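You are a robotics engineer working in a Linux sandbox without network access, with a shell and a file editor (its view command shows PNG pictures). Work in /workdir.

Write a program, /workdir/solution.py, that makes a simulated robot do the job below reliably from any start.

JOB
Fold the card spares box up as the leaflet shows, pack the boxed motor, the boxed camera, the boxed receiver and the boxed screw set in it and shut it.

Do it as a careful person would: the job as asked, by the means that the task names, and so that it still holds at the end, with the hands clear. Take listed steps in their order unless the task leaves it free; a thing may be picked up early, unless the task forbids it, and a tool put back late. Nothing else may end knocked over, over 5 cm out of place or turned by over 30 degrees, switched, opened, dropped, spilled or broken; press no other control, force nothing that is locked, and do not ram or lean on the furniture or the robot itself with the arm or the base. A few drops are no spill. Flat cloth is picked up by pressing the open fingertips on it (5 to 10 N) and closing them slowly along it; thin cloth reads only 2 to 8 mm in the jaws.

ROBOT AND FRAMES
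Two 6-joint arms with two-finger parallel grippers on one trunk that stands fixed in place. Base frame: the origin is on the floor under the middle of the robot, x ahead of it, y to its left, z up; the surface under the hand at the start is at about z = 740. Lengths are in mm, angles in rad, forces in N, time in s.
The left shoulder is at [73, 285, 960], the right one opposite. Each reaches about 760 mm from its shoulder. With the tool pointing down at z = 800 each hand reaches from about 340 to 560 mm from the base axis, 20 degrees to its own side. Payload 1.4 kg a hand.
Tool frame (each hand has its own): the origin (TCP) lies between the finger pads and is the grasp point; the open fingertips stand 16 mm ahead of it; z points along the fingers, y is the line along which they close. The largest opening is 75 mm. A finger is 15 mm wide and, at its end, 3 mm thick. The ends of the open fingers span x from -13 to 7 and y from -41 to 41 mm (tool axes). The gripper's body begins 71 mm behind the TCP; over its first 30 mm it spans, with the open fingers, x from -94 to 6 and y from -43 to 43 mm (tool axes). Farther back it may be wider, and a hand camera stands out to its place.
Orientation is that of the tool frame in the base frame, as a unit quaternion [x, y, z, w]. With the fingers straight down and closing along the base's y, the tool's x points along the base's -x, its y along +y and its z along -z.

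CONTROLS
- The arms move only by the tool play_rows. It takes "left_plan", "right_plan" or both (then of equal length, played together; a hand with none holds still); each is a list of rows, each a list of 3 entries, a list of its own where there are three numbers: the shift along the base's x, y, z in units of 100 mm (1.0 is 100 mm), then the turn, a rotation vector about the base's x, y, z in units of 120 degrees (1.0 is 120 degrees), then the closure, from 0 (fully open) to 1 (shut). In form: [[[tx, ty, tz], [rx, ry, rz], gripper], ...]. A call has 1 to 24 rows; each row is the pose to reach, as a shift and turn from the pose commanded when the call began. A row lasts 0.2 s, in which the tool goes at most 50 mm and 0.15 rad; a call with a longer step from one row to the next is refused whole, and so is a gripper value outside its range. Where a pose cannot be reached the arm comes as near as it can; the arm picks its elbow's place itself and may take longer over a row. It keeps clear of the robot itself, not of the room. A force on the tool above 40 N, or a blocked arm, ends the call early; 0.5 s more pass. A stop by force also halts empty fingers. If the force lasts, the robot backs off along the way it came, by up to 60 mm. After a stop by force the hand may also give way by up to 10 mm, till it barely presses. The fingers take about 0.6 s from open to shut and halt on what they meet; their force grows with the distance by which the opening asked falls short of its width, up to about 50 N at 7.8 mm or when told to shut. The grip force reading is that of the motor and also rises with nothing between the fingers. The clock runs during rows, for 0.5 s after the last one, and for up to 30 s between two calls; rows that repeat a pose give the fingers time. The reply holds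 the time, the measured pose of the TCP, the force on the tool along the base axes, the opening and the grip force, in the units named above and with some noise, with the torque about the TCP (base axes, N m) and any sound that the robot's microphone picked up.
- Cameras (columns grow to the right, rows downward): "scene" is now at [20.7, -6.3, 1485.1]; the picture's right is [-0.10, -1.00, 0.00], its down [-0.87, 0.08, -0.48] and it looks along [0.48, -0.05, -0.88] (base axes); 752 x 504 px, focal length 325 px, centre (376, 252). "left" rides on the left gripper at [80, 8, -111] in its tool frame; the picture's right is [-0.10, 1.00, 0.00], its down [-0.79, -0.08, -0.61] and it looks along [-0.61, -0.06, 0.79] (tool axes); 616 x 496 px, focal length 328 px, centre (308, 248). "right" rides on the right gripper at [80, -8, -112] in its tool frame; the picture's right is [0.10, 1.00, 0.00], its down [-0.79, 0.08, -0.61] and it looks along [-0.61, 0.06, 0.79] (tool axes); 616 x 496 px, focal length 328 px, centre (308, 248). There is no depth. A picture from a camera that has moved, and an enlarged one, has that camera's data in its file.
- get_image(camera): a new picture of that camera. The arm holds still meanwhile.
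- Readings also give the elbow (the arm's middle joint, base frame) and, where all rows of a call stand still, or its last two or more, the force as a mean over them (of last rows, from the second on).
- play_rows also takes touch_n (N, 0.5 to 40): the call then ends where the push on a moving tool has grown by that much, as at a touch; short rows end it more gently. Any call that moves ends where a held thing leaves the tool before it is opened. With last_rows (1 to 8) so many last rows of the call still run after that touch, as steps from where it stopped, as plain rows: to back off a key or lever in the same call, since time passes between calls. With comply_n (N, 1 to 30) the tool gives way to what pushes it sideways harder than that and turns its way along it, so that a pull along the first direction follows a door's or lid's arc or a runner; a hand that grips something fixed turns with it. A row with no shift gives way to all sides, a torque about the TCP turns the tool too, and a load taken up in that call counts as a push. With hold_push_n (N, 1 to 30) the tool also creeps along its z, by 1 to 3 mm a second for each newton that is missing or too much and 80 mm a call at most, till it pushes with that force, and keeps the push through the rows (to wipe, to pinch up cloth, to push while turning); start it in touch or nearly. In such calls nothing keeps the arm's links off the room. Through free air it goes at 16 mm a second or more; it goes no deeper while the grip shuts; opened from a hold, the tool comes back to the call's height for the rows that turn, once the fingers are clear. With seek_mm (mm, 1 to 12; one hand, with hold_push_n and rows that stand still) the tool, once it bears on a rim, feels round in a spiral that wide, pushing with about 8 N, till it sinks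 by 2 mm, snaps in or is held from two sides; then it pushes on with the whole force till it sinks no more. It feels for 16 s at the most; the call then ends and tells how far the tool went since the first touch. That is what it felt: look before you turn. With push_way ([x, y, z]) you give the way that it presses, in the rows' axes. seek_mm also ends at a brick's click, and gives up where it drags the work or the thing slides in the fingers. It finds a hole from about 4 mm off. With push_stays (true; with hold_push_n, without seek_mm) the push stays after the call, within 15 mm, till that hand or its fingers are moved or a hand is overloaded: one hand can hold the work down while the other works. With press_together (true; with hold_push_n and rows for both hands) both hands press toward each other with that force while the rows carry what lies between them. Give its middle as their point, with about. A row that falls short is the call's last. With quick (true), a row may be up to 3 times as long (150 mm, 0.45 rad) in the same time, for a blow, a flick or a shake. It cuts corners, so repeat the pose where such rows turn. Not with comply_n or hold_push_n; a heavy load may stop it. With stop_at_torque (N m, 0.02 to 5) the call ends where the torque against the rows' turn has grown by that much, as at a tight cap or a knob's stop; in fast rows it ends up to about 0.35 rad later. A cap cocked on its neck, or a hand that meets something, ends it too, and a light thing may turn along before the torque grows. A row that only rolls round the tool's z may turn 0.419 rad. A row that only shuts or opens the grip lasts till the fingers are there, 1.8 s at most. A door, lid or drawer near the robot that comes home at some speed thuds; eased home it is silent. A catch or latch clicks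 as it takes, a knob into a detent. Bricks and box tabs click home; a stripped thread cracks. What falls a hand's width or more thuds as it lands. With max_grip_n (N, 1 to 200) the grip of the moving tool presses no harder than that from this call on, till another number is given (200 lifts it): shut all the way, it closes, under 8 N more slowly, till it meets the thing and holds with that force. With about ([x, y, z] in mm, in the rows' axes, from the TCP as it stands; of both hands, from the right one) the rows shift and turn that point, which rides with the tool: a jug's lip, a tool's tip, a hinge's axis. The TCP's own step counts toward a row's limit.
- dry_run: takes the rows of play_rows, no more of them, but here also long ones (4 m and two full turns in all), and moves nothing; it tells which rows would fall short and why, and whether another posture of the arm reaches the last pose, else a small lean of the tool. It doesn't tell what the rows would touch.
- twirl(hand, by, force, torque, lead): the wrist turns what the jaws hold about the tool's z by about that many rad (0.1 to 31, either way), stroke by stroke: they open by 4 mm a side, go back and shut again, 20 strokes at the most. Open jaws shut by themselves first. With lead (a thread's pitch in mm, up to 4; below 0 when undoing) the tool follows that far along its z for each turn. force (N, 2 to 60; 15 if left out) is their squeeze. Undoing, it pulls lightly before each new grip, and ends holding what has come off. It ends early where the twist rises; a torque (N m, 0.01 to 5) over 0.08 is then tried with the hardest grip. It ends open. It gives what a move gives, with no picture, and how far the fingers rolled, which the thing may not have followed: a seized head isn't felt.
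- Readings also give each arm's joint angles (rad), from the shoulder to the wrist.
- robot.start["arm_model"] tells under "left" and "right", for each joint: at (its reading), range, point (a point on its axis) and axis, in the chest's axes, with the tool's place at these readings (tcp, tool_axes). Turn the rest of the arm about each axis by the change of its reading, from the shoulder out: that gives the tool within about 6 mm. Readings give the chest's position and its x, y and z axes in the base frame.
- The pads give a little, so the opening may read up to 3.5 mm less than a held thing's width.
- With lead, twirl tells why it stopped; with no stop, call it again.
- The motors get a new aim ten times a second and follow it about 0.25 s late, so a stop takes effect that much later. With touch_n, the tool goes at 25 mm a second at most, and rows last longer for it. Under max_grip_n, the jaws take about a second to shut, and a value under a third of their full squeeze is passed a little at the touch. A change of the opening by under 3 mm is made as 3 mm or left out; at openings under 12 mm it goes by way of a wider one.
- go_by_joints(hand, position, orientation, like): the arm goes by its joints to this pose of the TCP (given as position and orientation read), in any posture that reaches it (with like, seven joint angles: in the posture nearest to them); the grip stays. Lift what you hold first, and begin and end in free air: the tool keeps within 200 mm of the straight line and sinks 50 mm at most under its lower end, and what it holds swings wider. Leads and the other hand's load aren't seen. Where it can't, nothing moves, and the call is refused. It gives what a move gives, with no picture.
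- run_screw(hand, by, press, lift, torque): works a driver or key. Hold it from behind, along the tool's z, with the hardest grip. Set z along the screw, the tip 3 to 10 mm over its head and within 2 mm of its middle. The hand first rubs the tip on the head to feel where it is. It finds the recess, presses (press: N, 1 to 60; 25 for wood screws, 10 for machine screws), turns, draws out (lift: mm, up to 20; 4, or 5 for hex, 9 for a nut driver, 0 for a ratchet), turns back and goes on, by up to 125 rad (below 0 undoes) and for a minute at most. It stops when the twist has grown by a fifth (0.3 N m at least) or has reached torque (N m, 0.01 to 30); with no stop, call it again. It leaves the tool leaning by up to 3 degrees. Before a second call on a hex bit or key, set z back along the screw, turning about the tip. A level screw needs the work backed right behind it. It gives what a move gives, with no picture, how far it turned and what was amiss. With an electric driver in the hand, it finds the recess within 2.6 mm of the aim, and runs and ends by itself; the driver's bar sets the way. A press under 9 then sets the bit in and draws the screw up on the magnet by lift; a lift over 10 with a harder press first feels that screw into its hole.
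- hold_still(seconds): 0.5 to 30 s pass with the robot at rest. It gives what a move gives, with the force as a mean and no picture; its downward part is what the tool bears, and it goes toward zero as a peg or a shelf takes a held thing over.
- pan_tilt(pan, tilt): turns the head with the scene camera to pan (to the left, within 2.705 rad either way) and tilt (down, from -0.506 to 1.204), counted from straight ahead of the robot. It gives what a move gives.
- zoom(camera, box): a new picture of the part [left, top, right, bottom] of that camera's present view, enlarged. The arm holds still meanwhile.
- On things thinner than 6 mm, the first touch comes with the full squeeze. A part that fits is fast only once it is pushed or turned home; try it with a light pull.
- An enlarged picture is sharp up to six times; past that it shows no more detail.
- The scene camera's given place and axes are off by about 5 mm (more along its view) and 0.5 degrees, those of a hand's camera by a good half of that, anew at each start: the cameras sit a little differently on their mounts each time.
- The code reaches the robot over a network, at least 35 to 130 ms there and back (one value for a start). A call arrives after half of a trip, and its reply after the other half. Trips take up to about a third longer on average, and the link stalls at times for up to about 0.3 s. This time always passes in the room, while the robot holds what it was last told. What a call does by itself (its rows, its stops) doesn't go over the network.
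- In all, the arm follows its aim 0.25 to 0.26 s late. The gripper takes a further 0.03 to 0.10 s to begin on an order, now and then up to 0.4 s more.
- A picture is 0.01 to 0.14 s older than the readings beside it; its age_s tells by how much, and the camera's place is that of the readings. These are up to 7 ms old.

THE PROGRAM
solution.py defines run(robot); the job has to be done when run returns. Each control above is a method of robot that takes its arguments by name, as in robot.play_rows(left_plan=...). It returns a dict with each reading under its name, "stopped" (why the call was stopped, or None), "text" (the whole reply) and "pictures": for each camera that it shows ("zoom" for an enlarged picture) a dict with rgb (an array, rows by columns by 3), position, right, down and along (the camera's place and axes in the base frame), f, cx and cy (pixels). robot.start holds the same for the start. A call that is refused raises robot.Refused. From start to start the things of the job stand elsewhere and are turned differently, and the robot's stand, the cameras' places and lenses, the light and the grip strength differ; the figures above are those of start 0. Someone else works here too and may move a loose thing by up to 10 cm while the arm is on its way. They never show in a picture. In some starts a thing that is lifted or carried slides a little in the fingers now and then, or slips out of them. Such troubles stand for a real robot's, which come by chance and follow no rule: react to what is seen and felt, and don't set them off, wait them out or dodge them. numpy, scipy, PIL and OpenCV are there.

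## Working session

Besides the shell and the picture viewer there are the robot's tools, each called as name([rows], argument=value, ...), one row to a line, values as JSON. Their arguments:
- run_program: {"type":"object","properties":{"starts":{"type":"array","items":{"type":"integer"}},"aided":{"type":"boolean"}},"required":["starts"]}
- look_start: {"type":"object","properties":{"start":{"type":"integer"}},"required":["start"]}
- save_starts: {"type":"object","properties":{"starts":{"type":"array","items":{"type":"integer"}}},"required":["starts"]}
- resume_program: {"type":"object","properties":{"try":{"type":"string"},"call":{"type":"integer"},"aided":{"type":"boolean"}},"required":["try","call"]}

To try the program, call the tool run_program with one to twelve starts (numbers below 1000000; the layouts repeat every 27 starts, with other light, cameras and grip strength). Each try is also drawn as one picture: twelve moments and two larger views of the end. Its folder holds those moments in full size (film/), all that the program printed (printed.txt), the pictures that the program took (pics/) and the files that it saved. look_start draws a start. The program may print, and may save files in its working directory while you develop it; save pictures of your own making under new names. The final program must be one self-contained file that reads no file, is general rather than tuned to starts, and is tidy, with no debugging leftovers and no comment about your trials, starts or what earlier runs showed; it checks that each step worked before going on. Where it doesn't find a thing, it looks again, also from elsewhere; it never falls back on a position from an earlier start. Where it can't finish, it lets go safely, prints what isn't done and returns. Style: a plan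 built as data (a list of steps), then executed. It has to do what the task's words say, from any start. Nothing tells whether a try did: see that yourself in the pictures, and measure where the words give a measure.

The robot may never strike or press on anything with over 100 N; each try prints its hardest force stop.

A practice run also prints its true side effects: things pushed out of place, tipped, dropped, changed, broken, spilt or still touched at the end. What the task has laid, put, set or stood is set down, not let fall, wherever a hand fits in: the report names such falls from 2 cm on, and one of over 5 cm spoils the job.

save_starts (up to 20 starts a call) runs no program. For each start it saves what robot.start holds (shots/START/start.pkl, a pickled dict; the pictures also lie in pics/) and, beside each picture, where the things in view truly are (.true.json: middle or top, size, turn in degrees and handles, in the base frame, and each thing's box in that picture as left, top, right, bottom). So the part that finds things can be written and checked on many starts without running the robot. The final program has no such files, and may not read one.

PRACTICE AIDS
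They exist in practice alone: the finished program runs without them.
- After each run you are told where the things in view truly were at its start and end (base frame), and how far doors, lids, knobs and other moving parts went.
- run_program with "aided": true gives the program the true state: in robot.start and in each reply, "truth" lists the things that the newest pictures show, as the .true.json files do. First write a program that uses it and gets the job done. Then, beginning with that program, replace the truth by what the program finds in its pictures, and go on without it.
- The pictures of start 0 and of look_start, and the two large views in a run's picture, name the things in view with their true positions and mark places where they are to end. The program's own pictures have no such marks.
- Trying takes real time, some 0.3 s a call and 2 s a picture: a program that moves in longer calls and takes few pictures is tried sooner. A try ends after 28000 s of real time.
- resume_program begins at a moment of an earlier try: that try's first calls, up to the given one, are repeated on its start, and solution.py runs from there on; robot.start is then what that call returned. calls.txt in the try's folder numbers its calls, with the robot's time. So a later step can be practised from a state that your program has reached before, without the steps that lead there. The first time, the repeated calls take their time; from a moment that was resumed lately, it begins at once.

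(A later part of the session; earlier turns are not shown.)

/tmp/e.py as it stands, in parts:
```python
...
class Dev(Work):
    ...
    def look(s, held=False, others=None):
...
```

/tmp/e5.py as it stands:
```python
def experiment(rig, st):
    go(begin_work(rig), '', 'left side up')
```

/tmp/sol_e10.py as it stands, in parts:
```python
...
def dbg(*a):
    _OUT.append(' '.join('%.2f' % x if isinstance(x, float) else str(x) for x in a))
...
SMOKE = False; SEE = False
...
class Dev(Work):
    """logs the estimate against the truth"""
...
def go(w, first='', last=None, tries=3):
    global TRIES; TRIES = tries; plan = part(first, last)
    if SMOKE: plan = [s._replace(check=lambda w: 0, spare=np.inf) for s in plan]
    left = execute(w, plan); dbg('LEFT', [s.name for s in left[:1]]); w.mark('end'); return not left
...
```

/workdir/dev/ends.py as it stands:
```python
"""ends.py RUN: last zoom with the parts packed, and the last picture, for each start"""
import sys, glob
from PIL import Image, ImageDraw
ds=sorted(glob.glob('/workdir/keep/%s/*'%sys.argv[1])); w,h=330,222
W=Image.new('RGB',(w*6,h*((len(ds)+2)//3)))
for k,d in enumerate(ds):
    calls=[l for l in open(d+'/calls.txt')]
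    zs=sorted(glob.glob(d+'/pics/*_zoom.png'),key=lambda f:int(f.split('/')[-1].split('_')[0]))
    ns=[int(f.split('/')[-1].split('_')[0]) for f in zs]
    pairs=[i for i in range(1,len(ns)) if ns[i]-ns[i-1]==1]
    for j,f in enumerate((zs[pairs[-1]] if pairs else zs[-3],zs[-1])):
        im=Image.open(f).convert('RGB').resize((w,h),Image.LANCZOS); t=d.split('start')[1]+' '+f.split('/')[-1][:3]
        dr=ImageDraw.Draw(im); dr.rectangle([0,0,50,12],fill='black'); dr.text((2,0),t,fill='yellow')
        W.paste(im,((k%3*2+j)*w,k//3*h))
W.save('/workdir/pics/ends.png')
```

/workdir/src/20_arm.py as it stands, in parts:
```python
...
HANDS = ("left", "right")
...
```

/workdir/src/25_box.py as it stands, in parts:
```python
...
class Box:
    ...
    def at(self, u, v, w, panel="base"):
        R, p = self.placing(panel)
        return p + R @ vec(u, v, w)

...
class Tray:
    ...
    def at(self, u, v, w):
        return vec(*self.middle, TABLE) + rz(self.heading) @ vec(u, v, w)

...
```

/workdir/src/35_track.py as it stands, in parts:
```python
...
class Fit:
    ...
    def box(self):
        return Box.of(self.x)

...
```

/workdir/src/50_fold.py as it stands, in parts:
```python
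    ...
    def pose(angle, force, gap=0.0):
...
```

```bash
cd /workdir; export OMP_NUM_THREADS=1 OPENBLAS_NUM_THREADS=1; mkdir -p keep/089; cp -r runs/089_* keep/089; python3 dev/ends.py 089; sed -n 1,90p keep/089/089_start285/calls.txt | cut -c1-150 | tail -60; grep -n "def lay_blank" -A75 solution.py
```

```text
31 62.5 s play_rows
32 62.6 s get_image
33 65.7 s play_rows
34 65.9 s get_image
35 70.2 s play_rows
36 70.4 s get_image
37 75.9 s play_rows
38 76.1 s get_image
39 80.5 s play_rows
40 80.6 s zoom
41 84.6 s play_rows
42 84.7 s zoom
43 87.4 s play_rows
44 91.3 s play_rows
45 93.3 s play_rows
46 96.2 s play_rows
47 99.3 s play_rows
48 102.3 s play_rows
49 106.2 s play_rows
50 106.4 s zoom
51 109.0 s play_rows
52 113.0 s play_rows
53 115.0 s play_rows
54 117.9 s play_rows
55 120.9 s play_rows
56 124.0 s play_rows
57 127.9 s play_rows
58 128.0 s zoom
59 130.4 s play_rows
60 134.3 s play_rows
61 136.4 s play_rows
62 139.3 s play_rows
63 142.9 s play_rows
64 145.4 s play_rows
65 148.5 s play_rows
66 148.6 s zoom
67 150.9 s play_rows
68 154.8 s play_rows
69 156.9 s play_rows
70 159.9 s play_rows
71 160.8 s play_rows
72 164.7 s play_rows
73 166.7 s play_rows
74 172.2 s play_rows
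75 177.4 s play_rows
76 182.1 s play_rows
77 185.3 s play_rows
78 186.6 s play_rows
79 190.7 s play_rows
80 192.3 s play_rows
81 194.3 s play_rows
82 197.0 s play_rows
83 200.9 s play_rows
84 202.7 s play_rows
85 208.0 s play_rows
86 218.6 s hold_still
87 224.1 s play_rows
88 234.7 s hold_still
89 238.7 s play_rows
90 241.4 s play_rows
1278:def lay_blank(work):
1279-    """Take the flat blank between two fingertips, by its side edges, and slide it to its place."""
1280-    rig, way = work.rig, way_to(work.box, *work.place("flat"))
1281-
1282-    def merit(u):
1283-        """The right finger needs room between the blank and the tray, and should not have to reach far."""
1284-        spot = way[0].at(u, -142, 0)
1285-        return np.interp(work.tray.gap(spot), (0, 24, 32), (0, 60, 68)) - 0.1 * abs(spot[0] - 400)
1286-
1287-    def past_tray(box):
1288-        shift = next((shift for shift in range(0, 30, 2) if work.tray.gap(box.at(along, -145, 0) + shift * Y) > 20), 30)
1289-        return box.moved(box.middle + (0, shift), box.heading)
1290-
1291-    along = max(range(-60, 61, 15), key=merit)
1292-    way[1:-1] = map(past_tray, way[1:-1])
1293-
1294-    def fingers(*stages):
1295-        """Each stage is the blank's place, the tips' gap to its edges, their height, their squeeze and their press.
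1296-
1297-        A finger that moves away from its shoulder tends to rise, so it keeps some press on the way.
1298-        """
1299-        paths = {hand: [] for hand in HANDS}
1300-        for hand, s in SIDE.items():
1301-            arm, spots = rig.arm[hand], [box.at(along, 150 * s, 0) for box in way]
1302-            lean = 1.3 * max(reaching_lean(arm, spot) for spot in spots)
1303-            least = np.clip((norm(spots[-1] - arm.base) - norm(spots[0] - arm.base)) / 8, 0, 2.5)
1304-            for box, gap, height, squeeze, down in stages:
1305-                point = box.at(along, s * (145 + gap), height)
1306-                R = off_body(arm, point, box.R @ ry(-rad(lean)) @ rx(s * rad(4)) @ frame(-Z, -X))
1307-                push = box.R @ vec(0, -s * squeeze, -max(down, least * (squeeze > 0)))
1308-                paths[hand].append(contact(point, R, (FINGER_EDGE * min(1, lean / 5), 0, 0), 0.0, push))
1309-        return paths
1310-
1311-    approach(rig, {hand: poses[0][:3] for hand, poses in fingers((way[0], 10, 15, 0, 0)).items()})
1312-    rig.move(fingers((way[0], 10, -2, 0, 0), (way[0], 10, -2, 0, 2.5), (way[0], 0, -2, 1.5, 3.5), (way[0], 0, -2, 5, 3.5)),
1313-             25, rest=1)
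1314-    if norm(rig.arm["left"].pose()[0] - rig.arm["right"].pose()[0]) < 280:
1315-        raise Failed("the fingertips did not catch the blank's edges")
1316-    rig.move(fingers(*[(box, 0, 3, 5, 0) for box in way]), 45, rest=2)
1317-    rig.move(fingers((way[-1], 0, 0, 4, 0.5), (way[-1], 0, 0, 0, 0.5), (way[-1], 5, 2, 0, 0), (way[-1], 6, 45, 0, 0)), 40)
1318-    work.box = way[-1]
1319-
1320-
1321-def prise_sides(work):
1322-    """Get the left fingers under the left side, then bend both sides far enough that they stay off the table."""
1323-    rig, box = work.rig, work.box
1324-    first, second = (FINGER_EDGE, -39, 0), (FINGER_EDGE, 39, 0)
1325-
1326-    def fingers(point, offset, lean, yaw=0, roll=0, push=(0, 0, 0)):
1327-        R = box.R @ rz(rad(yaw)) @ ry(rad(roll)) @ rx(-rad(lean)) @ frame(-Z, -Y)
1328-        return contact(box.at(*point), R, offset, FULL_OPENING, box.R @ vec(*push))
1329-
1330-    press_down(rig, {"right": hold_pose(box, "right", 27, -115, 26)}, 24)
1331-    approach(rig, {"left": fingers((60, 150, 15), first, -10, -8)})
1332-    push = (0, -6, 0)
1333-    rig.move({"left": [
1334-        fingers((60, 149, 0), first, -10, -8),
1335-        fingers((60, 149, 0), first, -10, -8, 0, (0, 0, -2)),
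1336-        fingers((60, 142, 0), first, -10, -8, 0, (0, -2, -2)),
1337-        fingers((60, 142, 0), first, -10, -8, 0, (0, -6, -2)),
1338-        fingers((60, 142, 21), first, -10, -8, 0, push),
1339-        fingers((60, 142, 21), first, -10, -8, -12, push),
1340-        fingers((60, 142, 21), first, -10, 0, -12, push),
1341-        fingers((-18, 142, 5), second, -10, 5, -12, push),
1342-        fingers((-18, 141, 22), (FINGER_EDGE, 39, -17), 0, 5, 0, (0, -4, 0)),
1343-        fingers((-18, 141, 22), (FINGER_EDGE, 39, -17), 25, 0, 0, (0, -3, 0))]}, 20)
1344-
1345-    def arc(angle, force):
1346-        a = rad(angle)
1347-        point = (60, -96.5 + 238.6 * np.cos(a), 238.6 * np.sin(a))
1348-        return fingers(point, (FINGER_EDGE, -39, -min(30, 2 * angle + 8)), np.interp(angle, (6, 18, 30, 68), (25, 35, 35, 15)),
1349-                       -0.25 * (angle - 6), 0, (0, -force * np.sin(a) - np.interp(angle, (6, 20), (2, 0.5)), force * np.cos(a)))
1350-
1351-    rig.move({"left": [arc(a, min(1.4, a / 15)) for a in (6, 12, 20, 30, 40, 50, 62)]}, 80, rest=2)
1352-    rig.move({"left": [arc(a, max(0, a - 35) / 25) for a in (56, 50, 42, 30, 18)]}, 80)
1353-    rig.move({"left": [drawn_back(rig.goal("left"), 60)]})
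```

View /workdir/pics/ends.png

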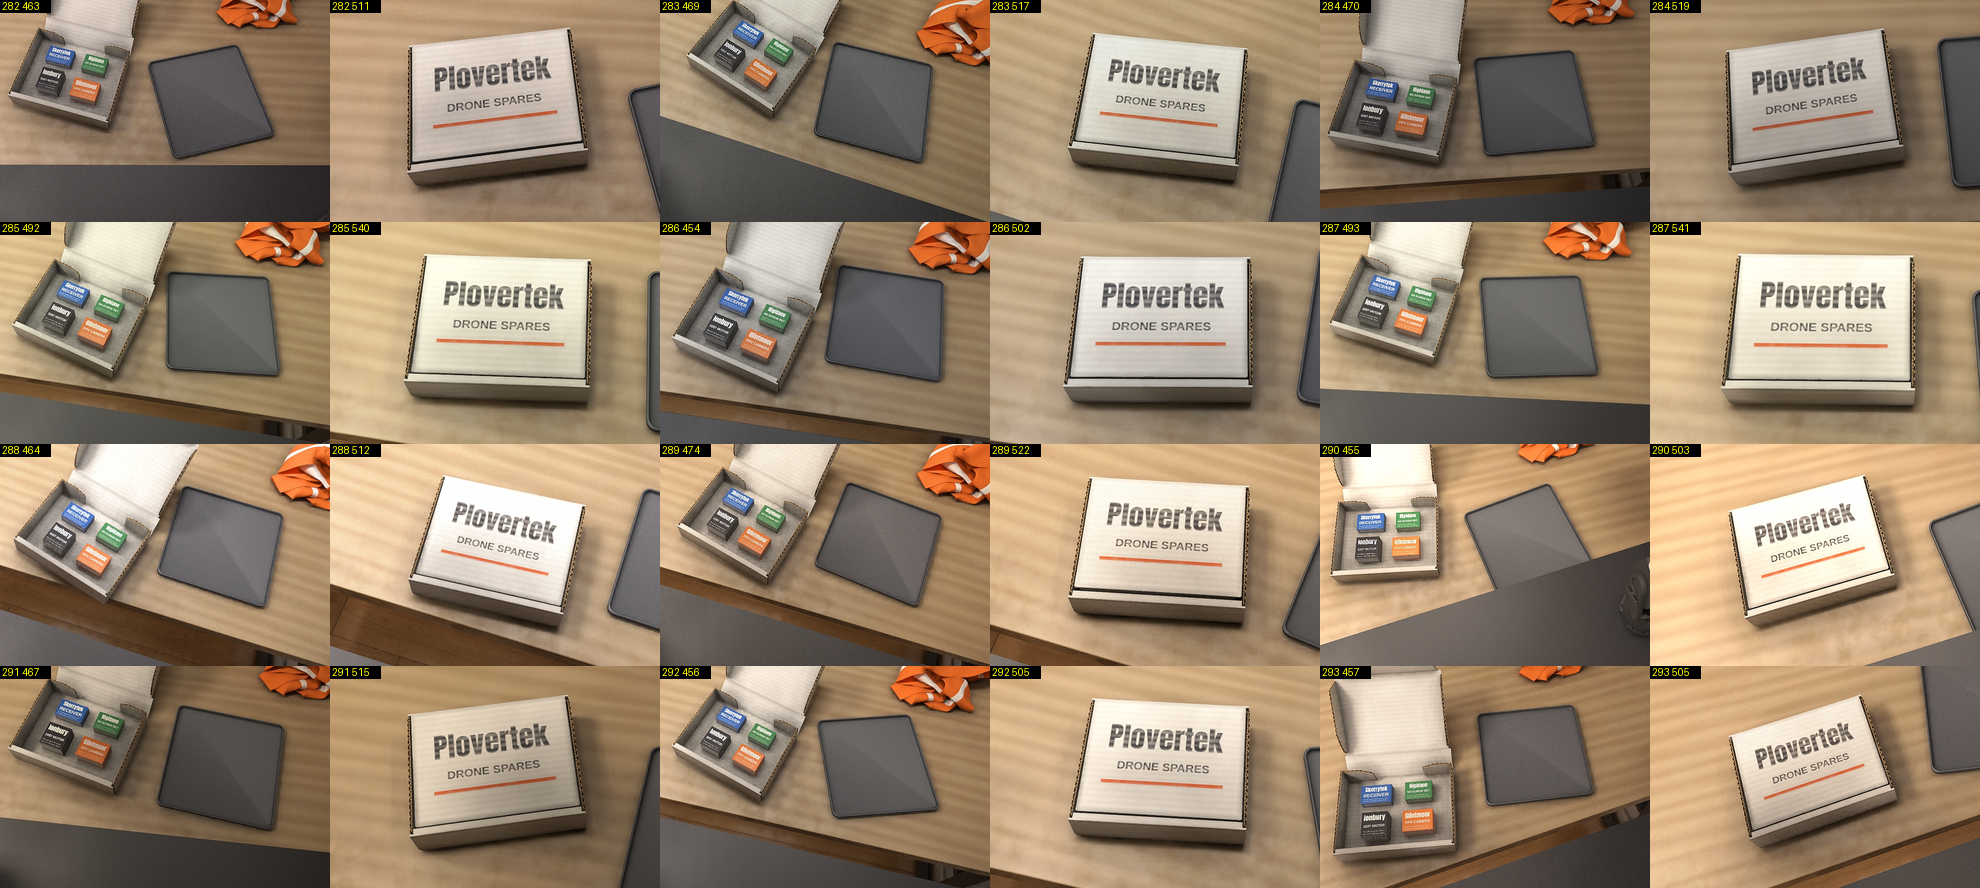

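```bash
cd /workdir; ls keep/089/089_start285/pics | sed -n 30,70p | tr '\n' ' '; cat dev/go; cat dev/e5.py; cat dev/e3.py; wc -l dev/x.py; cat dev/m.py | head -30
```

```text
027_zoom.png 030_right.json 030_right.png 032_right.json 032_right.png 035_right.json 035_right.png 038_right.json 038_right.png 040_right.json 040_right.png 043_right.json 043_right.png 045_right.json 045_right.png 048_right.json 048_right.png 050_zoom.json 050_zoom.png 053_zoom.json 053_zoom.png 064_zoom.json 064_zoom.png 075_zoom.json 075_zoom.png 085_zoom.json 085_zoom.png 121_zoom.json 121_zoom.png 140_zoom.json 140_zoom.png 155_zoom.json 155_zoom.png 171_zoom.json 171_zoom.png 186_zoom.json 186_zoom.png 200_zoom.json 200_zoom.png 226_zoom.json 226_zoom.png #!/bin/bash
# go EXP [RUN TAG]...: build with helpers and smoke test (LAY="0 2 10" for layouts)
cd /workdir; cat dev/x.py dev/p.py $1 > /tmp/e.py; shift; dev/b.sh /tmp/e.py "$@" && python3 dev/smoke.py $LAY
SEE = True
def experiment(rig, st):
    w = Dev(rig, st); name = TAG[:-2]
    if TAG == 'low': tuck_in(w); park(rig); w.look()
    else: go(w, name, name, 1)
SEE = ['seat']
def experiment(rig, st):
    go(Dev(rig, st))
70 dev/x.py
#!/usr/bin/env python3
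"""montage: m.py RUN cols width names..."""
import sys, glob
from PIL import Image, ImageDraw
run=(glob.glob('/workdir/runs/'+sys.argv[1]) or [None])[0] or sorted(glob.glob('/workdir/runs/%s*'%('' if sys.argv[1]=='last' else sys.argv[1])),key=lambda p:int(p.split('/')[-1].split('_')[0]))[-1]
cols=int(sys.argv[2]); w=int(sys.argv[3]); fs=[]
for n in sys.argv[4:] or ['*']:
    if n.startswith('f'): fs+=sorted(glob.glob(run+'/film/%s*.png'%n[1:]))
    elif '-' in n and n[0].isdigit():
        a,b=map(int,n.split('-')); fs+=[f for f in sorted(glob.glob(run+'/pics/*.png')) if a<=int(f.split('/')[-1].split('_')[0])<=b]
    elif n.isdigit(): fs+=sorted(glob.glob(run+'/pics/%03d_*.png'%int(n)))
    elif n.startswith('/'): fs+=sorted(glob.glob(run+n))
    else: fs+=[f for f in sorted(glob.glob(run+'/pics/*%s*.png'%n)) if '/000_' not in f]
ims=[Image.open(f).convert('RGB') for f in fs]
h=int(w*min(i.height/i.width for i in ims))
W=Image.new('RGB',(w*cols,h*((len(ims)+cols-1)//cols)))
for k,(f,i) in enumerate(zip(fs,ims)):
    s=min(w/i.width,h/i.height); i=i.resize((int(i.width*s),int(i.height*s)),Image.LANCZOS)
    d=ImageDraw.Draw(i); t=f.split('/')[-1][:-4]; d.rectangle([0,0,6*len(t)+4,12],fill='black'); d.text((2,0),t,fill='yellow')
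    W.paste(i,((k%cols)*w,(k//cols)*h))
W.save('/workdir/pics/m.png'); print(run,len(ims),W.size)
```

```bash
cd /workdir; cat src/20_arm.py
```

```text
# ---------------------------------------------------------------- arms

HANDS = ("left", "right")
SIDE = {"left": 1.0, "right": -1.0}
OTHER = {"left": "right", "right": "left"}
JOINT_LOW = vec(-2.583, -1.536, 0.42, -1.536, 0.035, -2.059)
JOINT_HIGH = vec(3.019, 2.059, 3.054, 1.536, 3.107, 2.059)
TOOL_AT_ZERO = np.array([[0.0, 0, 1], [0, 1, 0], [-1, 0, 0]])
WRIST_TO_TCP = vec(44, 0, 166.3)
TCP_TO_TIP = vec(0, 0, 16)
FULL_OPENING = 75.0
JOINT_GIVE = 1e-3 / vec(80, 80, 80, 12, 12, 10)
MOST_GIVE = 122.0
WRIST_FLEX = vec(0, 0, 0, 0.11, 0.11, 0)
ELBOW_ALONE = vec(0, -0.49, 1, -0.51, 0, 0)
NO_PUSH = np.zeros(3)
BODY_FRONT, BODY_ROOM = 147.0, 43.0
HAND_BULK = np.array([(10, 45, -71), (10, -45, -71), (-85, 40, -71), (-85, -40, -71), (100, 0, -115)])
BALL = np.array([unit(np.subtract(corner, 1)) for corner in np.ndindex(3, 3, 3)])


def chain(hand, q):
    """TCP position and orientation, and each joint's point and axis."""
    s = -SIDE[hand]
    base = vec(60, 300 * SIDE[hand], 960)
    R0 = rz(s * q[0])
    R1 = R0 @ ry(q[1])
    R2 = R1 @ ry(q[2] - np.pi / 2)
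    R3 = R2 @ ry(q[3])
    R4 = R3 @ rz(-s * (q[4] - np.pi / 2))
    R = R4 @ rx(s * q[5]) @ TOOL_AT_ZERO
    shoulder = base + 20 * R0[:, 0]
    elbow = shoulder + 264 * R1[:, 2]
    forearm = elbow + R2 @ vec(245, 0, 60)
    wrist = forearm + 74 * R3[:, 0]
    points = np.array([base, shoulder, elbow, forearm, wrist, wrist])
    axes = np.array([s * Z, R0[:, 1], R0[:, 1], R0[:, 1], -s * R3[:, 2], s * R4[:, 0]])
    return wrist + R @ WRIST_TO_TCP, R, points, axes


def inverse(hand, p, R):
    """Joint angles for a TCP pose; beyond reach the elbow comes out straight."""
    s = -SIDE[hand]
    w = p - R @ WRIST_TO_TCP - vec(60, 300 * SIDE[hand], 960)
    yaw = np.arctan2(w[1], w[0])
    M = rz(-yaw) @ R @ TOOL_AT_ZERO.T
    pitch, swing = np.arctan2(-M[2, 0], M[0, 0]), np.arcsin(np.clip(M[1, 0], -1, 1))
    M = rz(-swing) @ ry(-pitch) @ M
    out, up = np.hypot(w[0], w[1]) - 20 - 74 * np.cos(pitch), w[2] + 74 * np.sin(pitch)
    a, b, d = 264.0, np.hypot(245, 60), np.hypot(out, up)
    q1 = np.arctan2(out, up) - np.arccos(np.clip((a * a + d * d - b * b) / (2 * a * d), -1, 1))
    q2 = np.pi - np.arccos(np.clip((a * a + b * b - d * d) / (2 * a * b), -1, 1)) + np.arctan2(60, 245)
    return vec(s * yaw, q1, q2, pitch - q1 - q2 + np.pi / 2, np.pi / 2 - s * swing,
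               s * np.arctan2(M[2, 1], M[1, 1]))


def slack(q):
    """How far the nearest joint is from its end, in rad."""
    return float(np.minimum(q - JOINT_LOW, JOINT_HIGH - q).min())


class Arm:
    """One arm: where its fingertips truly are, and how its joints trail their aim.

    error holds joint offsets (6), base turn (3) and shift (3), camera turn (3)
    and shift (3), and the wrist's droop under its own weight.
    """

    ERROR_MEAN = np.r_[np.zeros(18), rad(0.55)]
    ERROR_SPREAD = np.r_[rad([0.2, 0.5, 0.6, 5, 3, 3]), rad([0.7, 0.7, 1.0]), 25, 15, 6,
                         rad([0.3] * 3), 2.5, 2.5, 3, rad(0.15)]

    def __init__(self, hand, start):
        self.hand = hand
        self.base = vec(60, 300 * SIDE[hand], 900)
        self.error = self.ERROR_MEAN.copy()
        self.read(start)
        p, R = chain(hand, self.q)[:2]
        self.aim = (p, R)
        self.goal, self.strained, self.push = self.q.copy(), self.q.copy(), NO_PUSH
        self.opening = float(start[hand + "_width"])
        self.way, self.astray = np.zeros(6), False
        self.band = rad([0.35, 1.6, 0.85, 0.9, 0.9, 0.9])
        self.bias = np.zeros(6)
        lens = Camera.of(start["pictures"][hand])
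        self.mount = (R.T @ (lens.p - p), R.T @ lens.R)

    def read(self, reply):
        q = np.delete(np.array(reply[self.hand + "_joint angles"], float), 2)
        p, _, points, axes = chain(self.hand, q)
        jacobian = np.cross(axes, p - points).T
        miss = np.array(reply[self.hand + "_position"]) - p
        self.q = q + jacobian.T @ np.linalg.solve(jacobian @ jacobian.T + 1e4 * np.eye(3), miss)
        self.width, self.grip = float(reply[self.hand + "_width"]), float(reply[self.hand + "_finger_force"])
        self.force = np.array(reply[self.hand + "_force"], float)

    def offsets(self, q, error):
        _, R, points, axes = chain(self.hand, q)
        hand_mass = points[4] + 59 * R[:, 2]
        link_mass = (points[3] + points[4]) / 2
        droop = np.zeros(6)
        droop[3] = np.cross(hand_mass - points[3] + 0.45 * (link_mass - points[3]), -Z) @ axes[3]
        droop[4] = np.cross(hand_mass - points[4], -Z) @ axes[4]
        return error[:6] + error[18] * 0.00981 * droop

    def pose(self, q=None, error=None):
        """True pose of the point midway between the fingertips."""
        q = self.q + WRIST_FLEX * (self.q - self.strained) if q is None else q
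        error = self.error if error is None else error
        p, R = chain(self.hand, q + self.offsets(q, error))[:2]
        lean = expm(error[6:9])
        return self.base + lean @ (p + R @ TCP_TO_TIP - self.base) + error[9:12], lean @ R

    def joints(self, tip, R):
        """Joint readings at which the fingertips truly have this pose."""
        lean = expm(self.error[6:9]).T
        p = self.base + lean @ (tip - R @ TCP_TO_TIP - self.error[9:12] - self.base)
        q = inverse(self.hand, p, lean @ R)
        return q - self.offsets(q, self.error)

    def body_gap(self, tip, R):
        """How far ahead of the robot's own body the hand is at this pose, as the robot reckons it."""
        p, R = chain(self.hand, self.joints(tip, R))[:2]
        return (p + HAND_BULK @ R.T)[:, 0].min() - BODY_FRONT

    def lens(self, q=None, error=None):
        """True pose of the hand camera."""
        error = self.error if error is None else error
        tip, R = self.pose(q, error)
        return tip + R @ (self.mount[0] + error[15:18] - TCP_TO_TIP), R @ expm(error[12:15]) @ self.mount[1]

    def hulls(self):
        """Clouds of points whose hulls cover the hand and the links."""
        tip, R = self.pose()
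        _, _, points, axes = chain(self.hand, self.q + self.offsets(self.q, self.error))
        points = self.base + (points - self.base) @ expm(self.error[6:9]).T + self.error[9:12]
        shoulder, elbow, forearm, wrist = points[1:5]
        jaws = [(x, y * min(46, self.width / 2 + 4 + 0.26 * z), -z) for z, flare in ((0, 7), (54, 58), (72, 95), (112, 95))
                for x in (-flare, 8) for y in (-1, 1)]
        bulge = 62 * unit(np.cross(forearm - elbow, axes[1]))
        rods = [(tip + R @ vec(-44, 0, -100), wrist, 42), (tip + R @ vec(0, 0, -133), tip + R @ vec(85, 0, -131), 22),
                (wrist, wrist + 64 * SIDE[self.hand] * axes[4], 44), (wrist, forearm, 48), (forearm, elbow + bulge, 46),
                (elbow, shoulder, 58)]
        return [tip + np.array(jaws) @ R.T] + [np.r_[a + radius * BALL, b + radius * BALL] for a, b, radius in rods]

    def lead(self, q, push):
        """The aim that draws the joints to q against their friction, the fingertips pushing with that force."""
        q = q + max(0.0, JOINT_LOW[2] + 0.06 - q[2]) * ELBOW_ALONE
        self.goal, self.push = q, push
        p, R, points, axes = chain(self.hand, q)
        levers = np.cross(axes, p + R @ TCP_TO_TIP - points)
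        give = JOINT_GIVE * (1 + WRIST_FLEX) * (levers @ push)
        q = q + give * MOST_GIVE / max(MOST_GIVE, norm(give @ levers))
        self.way = np.clip(self.way + (q - self.strained) / rad(0.12), -1, 1)
        self.strained = q
        aim = np.clip(q + self.way * self.band + self.bias, JOINT_LOW - 0.05 * np.eye(6)[2] + 0.02, JOINT_HIGH - 0.02)
        return chain(self.hand, aim)[:2]

    def row(self, p, R, opening):
        """The row that takes the aim to this pose."""
        return [((p - self.aim[0]) / 100).tolist(), (logm(R @ self.aim[1].T) / rad(120)).tolist(),
                float(np.clip(1 - opening / FULL_OPENING, 0, 1))]

    def halt(self):
        """A call was stopped, and the robot has taken the measured pose for its aim."""
        self.aim, self.way, self.push = chain(self.hand, self.q)[:2], np.zeros(6), NO_PUSH
        self.goal = self.strained = self.q.copy()
        self.astray = True

    def learn(self):
        """After a move through free air, adapt to what each joint fell short by."""
        short = np.clip(self.goal - self.q, -rad(1), rad(1)) * (np.abs(self.way) > 0.99)
        self.band = np.clip(self.band + 0.2 * short * self.way, rad(0.1), rad(2.5))
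        self.bias += 0.15 * short


class Rig:
    """Both arms and the cameras, in true coordinates."""

    def __init__(self, robot):
        self.robot = robot
        self.arm = {hand: Arm(hand, robot.start) for hand in HANDS}
        self.scene = Camera.of(robot.start["pictures"]["scene"])
        self.heard = []

    def note(self, reply):
        for arm in self.arm.values():
            arm.read(reply)
        self.heard += re.findall(r"\w+", reply.get("heard") or "")
        return reply

    def send(self, rows, **options):
        """Play rows of (joint angles, opening, push) for one or both hands."""
        aims = {hand: [(*self.arm[hand].lead(q, push), opening, push) for q, opening, push in rows[hand]]
                for hand in rows}
        last = {hand: (*self.arm[hand].aim, self.arm[hand].opening, NO_PUSH) for hand in rows}
        aims = subdivide(last, aims, 49.0, 0.148)
        played, total, misses = 0, len(next(iter(aims.values()))), 0
        while played < total:
            count = min(24, total - played)
            plans = {hand + "_plan": [self.arm[hand].row(*aim[:3]) for aim in aims[hand][played:played + count]]
                     for hand in rows}
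            reply = self.note(self.robot.play_rows(**plans, **options))
            short = re.search(r"(\w+) hand out of reach.*?row (\d+)", reply["text"])
            played += int(short.group(2)) if short else count
            for hand in rows:
                *self.arm[hand].aim, self.arm[hand].opening = aims[hand][played - 1][:3]
            if short:
                self.arm[short.group(1)].astray, misses = True, misses + 1
            if reply["stopped"] or misses > 8:
                for arm in self.arm.values():
                    arm.halt()
                raise Stopped(reply["stopped"] or "a pose was out of reach")

    def wait(self, seconds):
        self.note(self.robot.hold_still(seconds=seconds))

    def recover_aim(self, hand):
        """Rows count from the robot's aim; where that is in doubt, set it outright."""
        arm = self.arm[hand]
        try:
            self.note(self.robot.go_by_joints(hand=hand, position=arm.aim[0].tolist(), like=np.insert(arm.q, 2, 0).tolist(),
                                              orientation=Rotation.from_matrix(arm.aim[1]).as_quat().tolist()))
            arm.astray = False
        except self.robot.Refused:
            pass

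    def goal(self, hand):
        arm = self.arm[hand]
        return (*arm.pose(arm.goal), arm.opening, arm.push)

    def move(self, paths, speed=150.0, rest=0, **options):
        """Lead the fingertips through (point, orientation, opening, push); None keeps the value before."""
        dense = subdivide({hand: self.goal(hand) for hand in paths}, paths, speed * 0.2, min(0.11, speed / 500))
        rows = {hand: [(self.arm[hand].joints(p, R), *more) for p, R, *more in dense[hand]] for hand in paths}
        self.send({hand: r + r[-1:] * rest for hand, r in rows.items()}, **options)

    def travel(self, goals, speed=200.0):
        """Go straight to poses in free air, turning each wrist the way its joints allow."""
        paths = {}
        for hand, (p, R, opening, *_) in goals.items():
            arm = self.arm[hand]
            p0, q0, q1 = self.goal(hand)[0], arm.goal, arm.joints(p, R)
            way = [(p0 + t * (p - p0), arm.pose(q0 + t * (q1 - q0))[1]) for t in (0.2, 0.4, 0.6, 0.8, 0.94, 0.985, 1)]
            gaps = [min(BODY_ROOM, arm.body_gap(*pose)) for pose in (self.goal(hand)[:2], *way)]
            least = min(gaps[0], gaps[-1])
            paths[hand] = [(spot + max(0, least - gap) * X, turn, opening) for (spot, turn), gap in zip(way, gaps[1:])]
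        self.move(paths, speed)
        for hand, (p, *_) in goals.items():
            if not self.arm[hand].astray:
                self.arm[hand].learn()
            elif p[2] > TABLE + 150:
                self.recover_aim(hand)

    def look(self, hand):
        """A picture of a hand camera, with that camera's true pose."""
        picture = self.robot.get_image(camera=hand)["pictures"][hand]
        return Camera.of(picture).placed(*self.arm[hand].lens())

    def turn_head(self, pan):
        self.note(self.robot.pan_tilt(pan=pan, tilt=1.08))
        self.scene = Camera.of(self.robot.get_image(camera="scene")["pictures"]["scene"])

    def overview(self, points):
        """An enlarged picture of the scene camera that holds these points."""
        height, width = self.scene.rgb.shape[:2]
        pixels = self.scene.project(np.reshape(points, (-1, 3)))
        size = vec(width, height)
        half = size * min(0.5, max(np.max(np.ptp(pixels, axis=0) / size) / 2, 1 / 12))
        middle = np.clip((pixels.min(0) + pixels.max(0)) / 2, half, size - half)
        box = [int(round(v)) for v in np.r_[middle - half, middle + half]]
        picture = self.robot.zoom(camera="scene", box=box)["pictures"]["zoom"]
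        return Camera.of(picture).placed(self.scene.p, self.scene.R)


def subdivide(start, paths, shift, turn):
    """Fill in equally long lists of poses so that no step exceeds shift and turn."""
    dense = {hand: [] for hand in paths}
    for poses in zip(*paths.values()):
        end = {hand: tuple(old if new is None else new for new, old in zip((*pose, NO_PUSH), start[hand]))
               for hand, pose in zip(paths, poses)}
        steps = {hand: (end[hand][0] - start[hand][0], logm(end[hand][1] @ start[hand][1].T),
                        end[hand][3] - start[hand][3]) for hand in paths}
        count = max(1, *(int(np.ceil(max(norm(d) / shift, norm(w) / turn, norm(f) / shift)))
                         for d, w, f in steps.values()))
        for hand, (d, w, f) in steps.items():
            p, R, opening, push = start[hand]
            dense[hand] += [(p + t * d, expm(t * w) @ R, opening + t * (end[hand][2] - opening), push + t * f)
                            for t in np.arange(1, count + 1) / count]
        start = end
    return dense
```

```bash
cd /workdir; python3 dev/m.py 089_start285 4 480 53 64 75 85; cat dev/x.py; cat dev/b.sh; cat dev/p.py | head -60; grep -n "def contact" -B1 -A14 solution.py; grep -n "def approach" -A22 solution.py; grep -n "def reaching_lean" -A12 solution.py; grep -n "^FINGER_EDGE" solution.py
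```

```text
/workdir/runs/089_start285 4 (1920, 321)
SMOKE = False; SEE = False
def truth_pose(T, n):
    b = T['card spares box']; hd = rad(b['yaw'] + 90)
    for k in ('front wall', 'back wall'):
        if k in T and T[k]['n'] == n:
            a = T[k]['axis']; h = np.arctan2(a[1], a[0]) + np.pi / 2; h += np.pi * np.round((hd - h) / np.pi); hd = (hd + 2 * h) / 3; break
    return vec(*b['centre'][:2]), hd
def tname(k): return k.replace('lid wing', 'wing').replace('lid flap', 'tuck').replace('lid tuck', 'tuck')
ABBR = {k: {'inner wall': 'in', 'wall top': 'top', 'front wall': 'F', 'back wall': 'B', 'left side': 'L', 'right side': 'R', 'lid': 'lid', 'tuck': 'tk'}.get(k) or ''.join(w[0] for w in k.split()) for k in FLAPS}
class Dev(Work):
    """logs the estimate against the truth"""
    def __init__(s, rig, st):
        s.rig = rig; s.box = s.seen = s.tray = s.grasp = s.off = None; s.slip, s.parts, s.finished = np.zeros(3), {}, set()
        s.turn = 0.; s.pivot = vec(364, 94); s.step = ''; s.handled = set(); s.spoilt = False
        if st:
            s.box = s.seen = Box(st['middle'], st['angle'], {k: st['folds'][k] for k in FLAPS}, st.get('pitch', 0.))
            for k in ('grasp', 'turn', 'pivot', 'off', 'slip', 'finished'):
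                if k in st: setattr(s, k, st[k])
            if 'finished' not in st and s.box.folds['wall top'] > 65: s.finished.add('click')
            s.parts = {k: Part(*v) for k, v in st.get('parts', {}).items()}
            s.tray = Tray(st['tray'], st['tray_heading'])
    def mine(s, p): return s.pivot + s.off + rz(s.turn)[:2, :2] @ (vec(*p[:2]) - s.pivot)
    def mark(s, tag):
        s.step = tag
        if s.box and s.tray: mark(s.rig, tag, middle=s.box.middle, angle=s.box.heading, folds=s.box.folds, pitch=s.box.pitch, off=s.off, grasp=s.grasp, turn=s.turn, pivot=s.pivot, tray=s.tray.middle, tray_heading=s.tray.heading, slip=s.slip, finished=s.finished, parts={k: tuple(v) for k, v in s.parts.items()})
    def loc(s, h):
        p, R = s.rig.arm[h].pose(); b = s.box; z = b.R.T @ R[:, 2]
        return '%s %s l%.0f,%.0f o%.1f F%s' % (h[0].upper(), np.round(b.R.T @ (p - b.at(0, 0, 0))).astype(int), deg(np.arctan2(-z[0], -z[2])), deg(np.arctan2(-z[1], -z[2])), s.rig.arm[h].width, np.round(b.R.T @ s.rig.arm[h].force).astype(int))
    def note(s, tag): SPY.expected = s.box; SPY.tag = tag; SPY.step = s.step
    def see(s, tag=''):
        if SMOKE: return
        hands = ' '.join(s.loc(h) for h in HANDS if s.rig.arm[h].pose()[0][2] < 960)
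        if SEE is True or SEE and any(k in s.step for k in SEE):
            s.note(tag); s.rig.overview([box_corners(s.box)[0] + d for d in (vec(30, 30, 0), vec(-30, -30, 0))]); SPY.show('  ' + tag); _OUT[-1] += ' | ' + hands
        else: dbg('    .', SPY.n, tag, hands)
    def still_there(s, name):
        if SMOKE: return True
        s.note('peek ' + name); ok = Work.still_there(s, name)
        if not ok: dbg('   MOVED?', name, 'true shift', s.mine(SPY.T[name]['centre']) - s.parts[name].middle if s.off is not None else '')
        return ok
    def look(s, held=False, others=None):
        if SMOKE: s.seen = s.box; return
        if s.off is None and 'card spares box' in SPY.T:
            s.pivot, hd = truth_pose(SPY.T, SPY.T['card spares box']['n']); s.off = s.box.middle - s.pivot; s.turn = s.box.heading - hd; t = SPY.T['order tray']
            dbg('blank', s.box.middle, float(deg(s.box.heading)), 'off', s.off, float(deg(s.turn)), 'tray', s.tray.middle, s.tray.middle - s.mine(t['centre']))
        s.note('held' if held else 'look'); n0 = len(SPY.cams); s.match = 0.
        try: Work.look(s, held, others)
        finally:
            T = SPY.T; b = s.box; true = None; line = ''
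            if s.off is not None:
                t = T['card spares box']; m, hd = truth_pose(T, SPY.n); hd += s.turn
                fresh = {tname(k): t['now'] for k, t in T.items() if 'now' in t and t['n'] == SPY.n}
                pitch = deg(np.arcsin(np.clip((t['centre'][2] - 741.3) / 78, -1, 1))); pitch = max(pitch, 0) if t['tilt'] > 1 and held else 0
                true = Box(s.mine(m) + 78 * (1 - np.cos(rad(pitch))) * vec(np.cos(hd), np.sin(hd)), hd, {**b.folds, **fresh}, pitch)
                SPY.cams[n0]['truth'] = (true.middle, true.heading, true.folds, true.pitch, set(fresh))
                e = b.numbers() - true.numbers(); line = 'err %.0f,%.0f,%.1f ' % tuple(e[:3]) + ('p%.0f/%.0f ' % (b.pitch, true.pitch)) * held
            dbg(SPY.n, 'HELD' if held else 'LOOK', '%d,%d,%d' % tuple(b.numbers()[:3]), 'm%.2f' % s.match + '*' * (len(SPY.cams) - n0 - 1), line +
                ' '.join('%s=%.0f' % (ABBR[k], (true or b).folds[k]) + ('(%.0f!)' % b.folds[k] if true and abs(true.folds[k] - b.folds[k]) > (12 if k in FRONT[1:] else 5) else '') for k in FLAPS))
    def sight(s, names, view=None):
        if SMOKE:
            for k in names:
                t = SMOKE.T[k]; l, w, h = PARTS[k].size
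                if k not in s.finished: s.parts[k] = Part(vec(*t['centre'][:2]), rad(t['yaw'] + 90), (w, l, h))
            return True
        s.note('sight'); ok = Work.sight(s, names, view); k = names[0]; line = ''
        if ok:
            p = s.parts[k]; line = 'uv %s hd %.0f size %s' % ((p.middle - s.box.middle) @ s.box.R[:2, :2], deg(p.heading - s.box.heading), p.size)
            if s.off is not None and k in SPY.T: t = SPY.T[k]; line += ' err %s %.0f z %d tilt %d' % (p.middle - s.mine(t['centre']), (deg(p.heading - s.turn) - t['yaw'] + 45) % 90 - 45, t['centre'][2], t['tilt'])
        dbg('   sight', k, ok, '%.2f' % s.score * (len(names) == 1), line)
        return ok
#!/bin/bash
# b.sh EXP.py [RUN TAG]...
cd /workdir; e=$1; shift
{ cat src/*.py dev/dbg.py
python3 - "$@" <<'P'
import pickle,zlib,base64,glob,sys
A=[a for a in sys.argv[1:] if a]; S=[]
for run,tag in zip(A[::2],A[1::2]):
    r=(glob.glob('runs/'+run) or sorted(glob.glob('runs/%s*'%run)))[-1]; s=dict(pickle.load(open(r+'/log.pkl','rb'))['states'][tag],tag=tag)
    S.append(base64.b64encode(zlib.compress(pickle.dumps(s))).decode()); print('resume',r[5:],s['n'],file=sys.stderr)
print('STATES = %r; STATE = STATES[0] if STATES else None'%S)
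P
cat $e; } > solution.py
python3 -c "import solution"
def part(first='', last=None):
    names = [s.name for s in PLAN]; a = [i for i, n in enumerate(names) if first in n][0]; b = [i for i, n in enumerate(names) if last in n][0] if last else 99
    return PLAN[a:b + 1]
def go(w, first='', last=None, tries=3):
    global TRIES; TRIES = tries; plan = part(first, last)
    if SMOKE: plan = [s._replace(check=lambda w: 0, spare=np.inf) for s in plan]
    left = execute(w, plan); dbg('LEFT', [s.name for s in left[:1]]); w.mark('end'); return not left
1189-
1190:def contact(point, R, offset, opening, push=NO_PUSH):
1191-    """The pose that brings the spot at offset (tool axes, from between the fingertips) to point."""
1192-    return point - R @ np.array(offset, float), R, opening, np.array(push, float)
1193-
1194-
1195-def lifted(pose, height):
1196-    return pose[0] + height * Z, pose[1], pose[2]
1197-
1198-
1199-def drawn_back(pose, distance):
1200-    return pose[0] - distance * pose[1][:, 2], pose[1], pose[2]
1201-
1202-
1203-def pushing(pose, push):
1204-    return pose[0], pose[1], pose[2], np.array(push, float)
1238:def approach(rig, goals, height=SAFE_HEIGHT):
1239-    """Go up, across, and down to poses in free air."""
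1240-    rig.move({hand: [overhead(rig.arm[hand], rig.goal(hand), height)] for hand in goals}, 120)
1241-    rig.travel({hand: overhead(rig.arm[hand], pose, height) for hand, pose in goals.items()})
1242-    rig.travel(goals)
1243-
1244-
1245-def press_down(rig, poses, force):
1246-    approach(rig, {hand: lifted(pose, 20) for hand, pose in poses.items()})
1247-    rig.move({hand: [pose] + [pushing(lifted(pose, -3), -share * force * Z) for share in np.linspace(0, 1, 8)]
1248-              for hand, pose in poses.items()}, 30)
1249-
1250-
1251-def let_up(rig, hands, height=30.0):
1252-    poses = {hand: rig.goal(hand) for hand in hands}
1253-    rig.move({hand: [pose[:3], drawn_back(lifted(pose, height / 2), height / 2)] for hand, pose in poses.items()}, 50)
1254-
1255-
1256-def check_grip(rig, hand, thing, least=1.0, most=6.0):
1257-    if not least <= rig.arm[hand].width <= most:
1258-        raise Failed("the %s hand did not get hold of the %s" % (hand, thing))
1259-
1260-
1207:def reaching_lean(arm, point):
1208-    """By how many degrees a hand has to lean toward its shoulder to reach so far."""
1209-    return float(np.clip((norm((arm.base + arm.error[9:12] - point)[:2]) - 433) / 5.2, 0, 45))
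1210-
1211-
1212-def standing(arm, point, side=None, lean=0.0, camera=None):
1213-    """Fingers down, the hand leaning by lean degrees toward side, and toward its shoulder as far as the reach asks.
1214-
1215-    The camera faces the shoulder, or as nearly the given way as the wrist allows.
1216-    """
1217-    home = (arm.base - point) * vec(1, 1, 0)
1218-    slope = np.tan(rad(lean)) * unit(home if side is None else side)
1219-    slope = slope + unit(home) * max(0.0, np.tan(rad(reaching_lean(arm, point))) - slope @ unit(home))
1187:FINGER_EDGE = 6.0
```

View /workdir/pics/m.png

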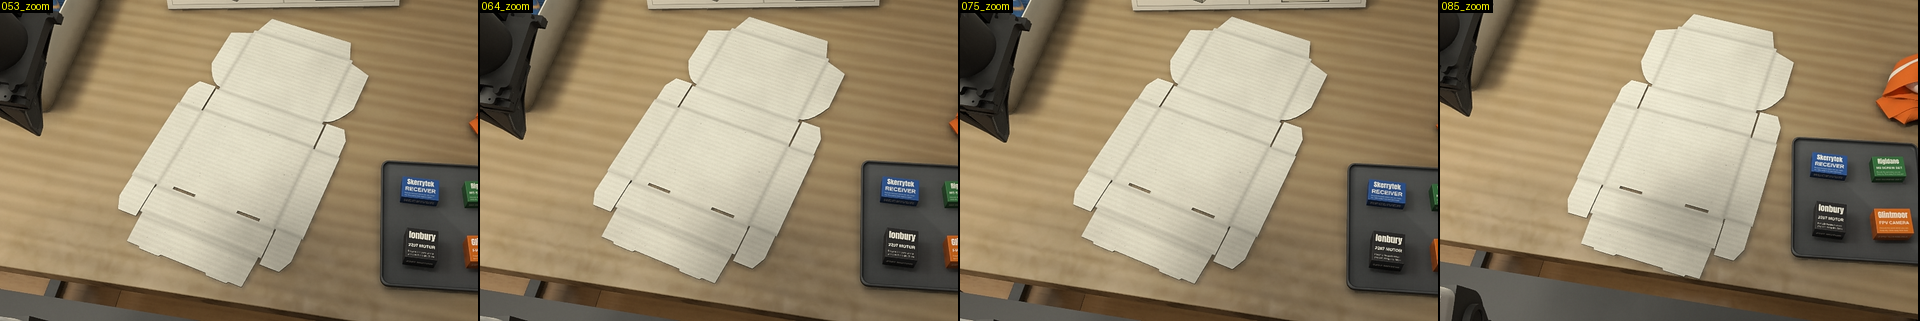

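```bash
cd /workdir; cat > dev/e14.py <<'EOF'
SEE = False
def experiment(rig, st):
    w = Dev(rig, st); go(w, '', 'find the blank')
    if SMOKE: return
    move = rig.move; n = [0]
    def spy(paths, speed=150., rest=0, **o):
        if speed == 25 and len(paths) == 2:
            for k in range(len(paths['left'])):
                move({h: p[k:k + 1] for h, p in paths.items()}, speed, rest * (k == len(paths['left']) - 1), **o)
                dbg('  stage', k, *('%s %s F%s' % (h[0], np.round(w.box.R.T @ (rig.arm[h].pose()[0] - w.box.at(0, 0, 0)), 1), np.round(w.box.R.T @ rig.arm[h].force).astype(int)) for h in HANDS))
                if k in (1, 3) and n[0] == 0:
                    for h in HANDS: rig.look(h)
            n[0] += 1
        else: move(paths, speed, rest, **o)
    rig.move = spy
    go(w, 'lay the blank', 'lay the blank')
EOF
export OMP_NUM_THREADS=1 OPENBLAS_NUM_THREADS=1; LAY="0" dev/go dev/e14.py 2>&1 | tail -5; grep -n "def calibrate" -A60 src/40_calib.py | head -120
```

```text
smoke done 4 calls 19 rows
71:def calibrate(rig, hand, blank):
72-    """Look at the flat blank from several sides to learn where the fingertips truly are."""
73-    arm, views, middle, angle = rig.arm[hand], [], blank.middle, blank.heading
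74-    arm.error = arm.ERROR_MEAN.copy()
75-    for angles in CALIBRATION_VIEWS:
76-        pose = viewpoint(arm, blank.at(10, 0, 0), *angles)
77-        if pose is None:
78-            continue
79-        rig.travel({hand: pose})
80-        picture = rig.look(hand)
81-        camera, covariance, hits = fit_camera(picture, middle, angle)
82-        if len(views) < 3 or hits < 150:
83-            searched = fit_camera(search_camera(picture, arm.pose()[0], middle, angle), middle, angle)
84-            camera, covariance, hits = max((camera, covariance, hits), searched, key=lambda fit: fit[2])
85-        if hits > 110 and np.sqrt(covariance.diagonal()[3:].max()) < 3:
86-            views.append((arm.q, camera.p, camera.R, covariance))
87-            misfit = fit_arm(arm, views)
88-            if len(views) >= 8:
89-                break
90-    park(rig, [hand])
91-    if len(views) < 5 or np.median(misfit) > 2.5:
92-        raise Failed("the %s hand's camera could not be set against the blank" % hand)
93-    dbg(hand, "misfit", misfit)
94-
95-
96-
97-
98-def survey(work):
99-    """Find the blank and the tray, turning the head if need be, and set both hands against the blank."""
100-    rig = work.rig
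101-    park(rig)
102-    for pan in (None, 0.2, -0.2):
103-        if pan:
104-            rig.turn_head(pan)
105-        blank = find_blank(rig)
106-        work.tray = blank and Colours(work.view(TRAY_AREA, 0)).tray()
107-        if work.tray:
108-            break
109-    else:
110-        raise Failed("the flat blank and the tray are not both to be seen")
111-    work.box = work.seen = blank
112-    for hand in HANDS:
113-        calibrate(rig, hand, blank)
114-        work.look()
115-        if norm(work.box.middle - blank.middle) > 6 or abs(work.box.heading - blank.heading) > rad(2):
116-            raise Failed("the blank did not stay where it was")
117-    work.finished.add("survey")
```

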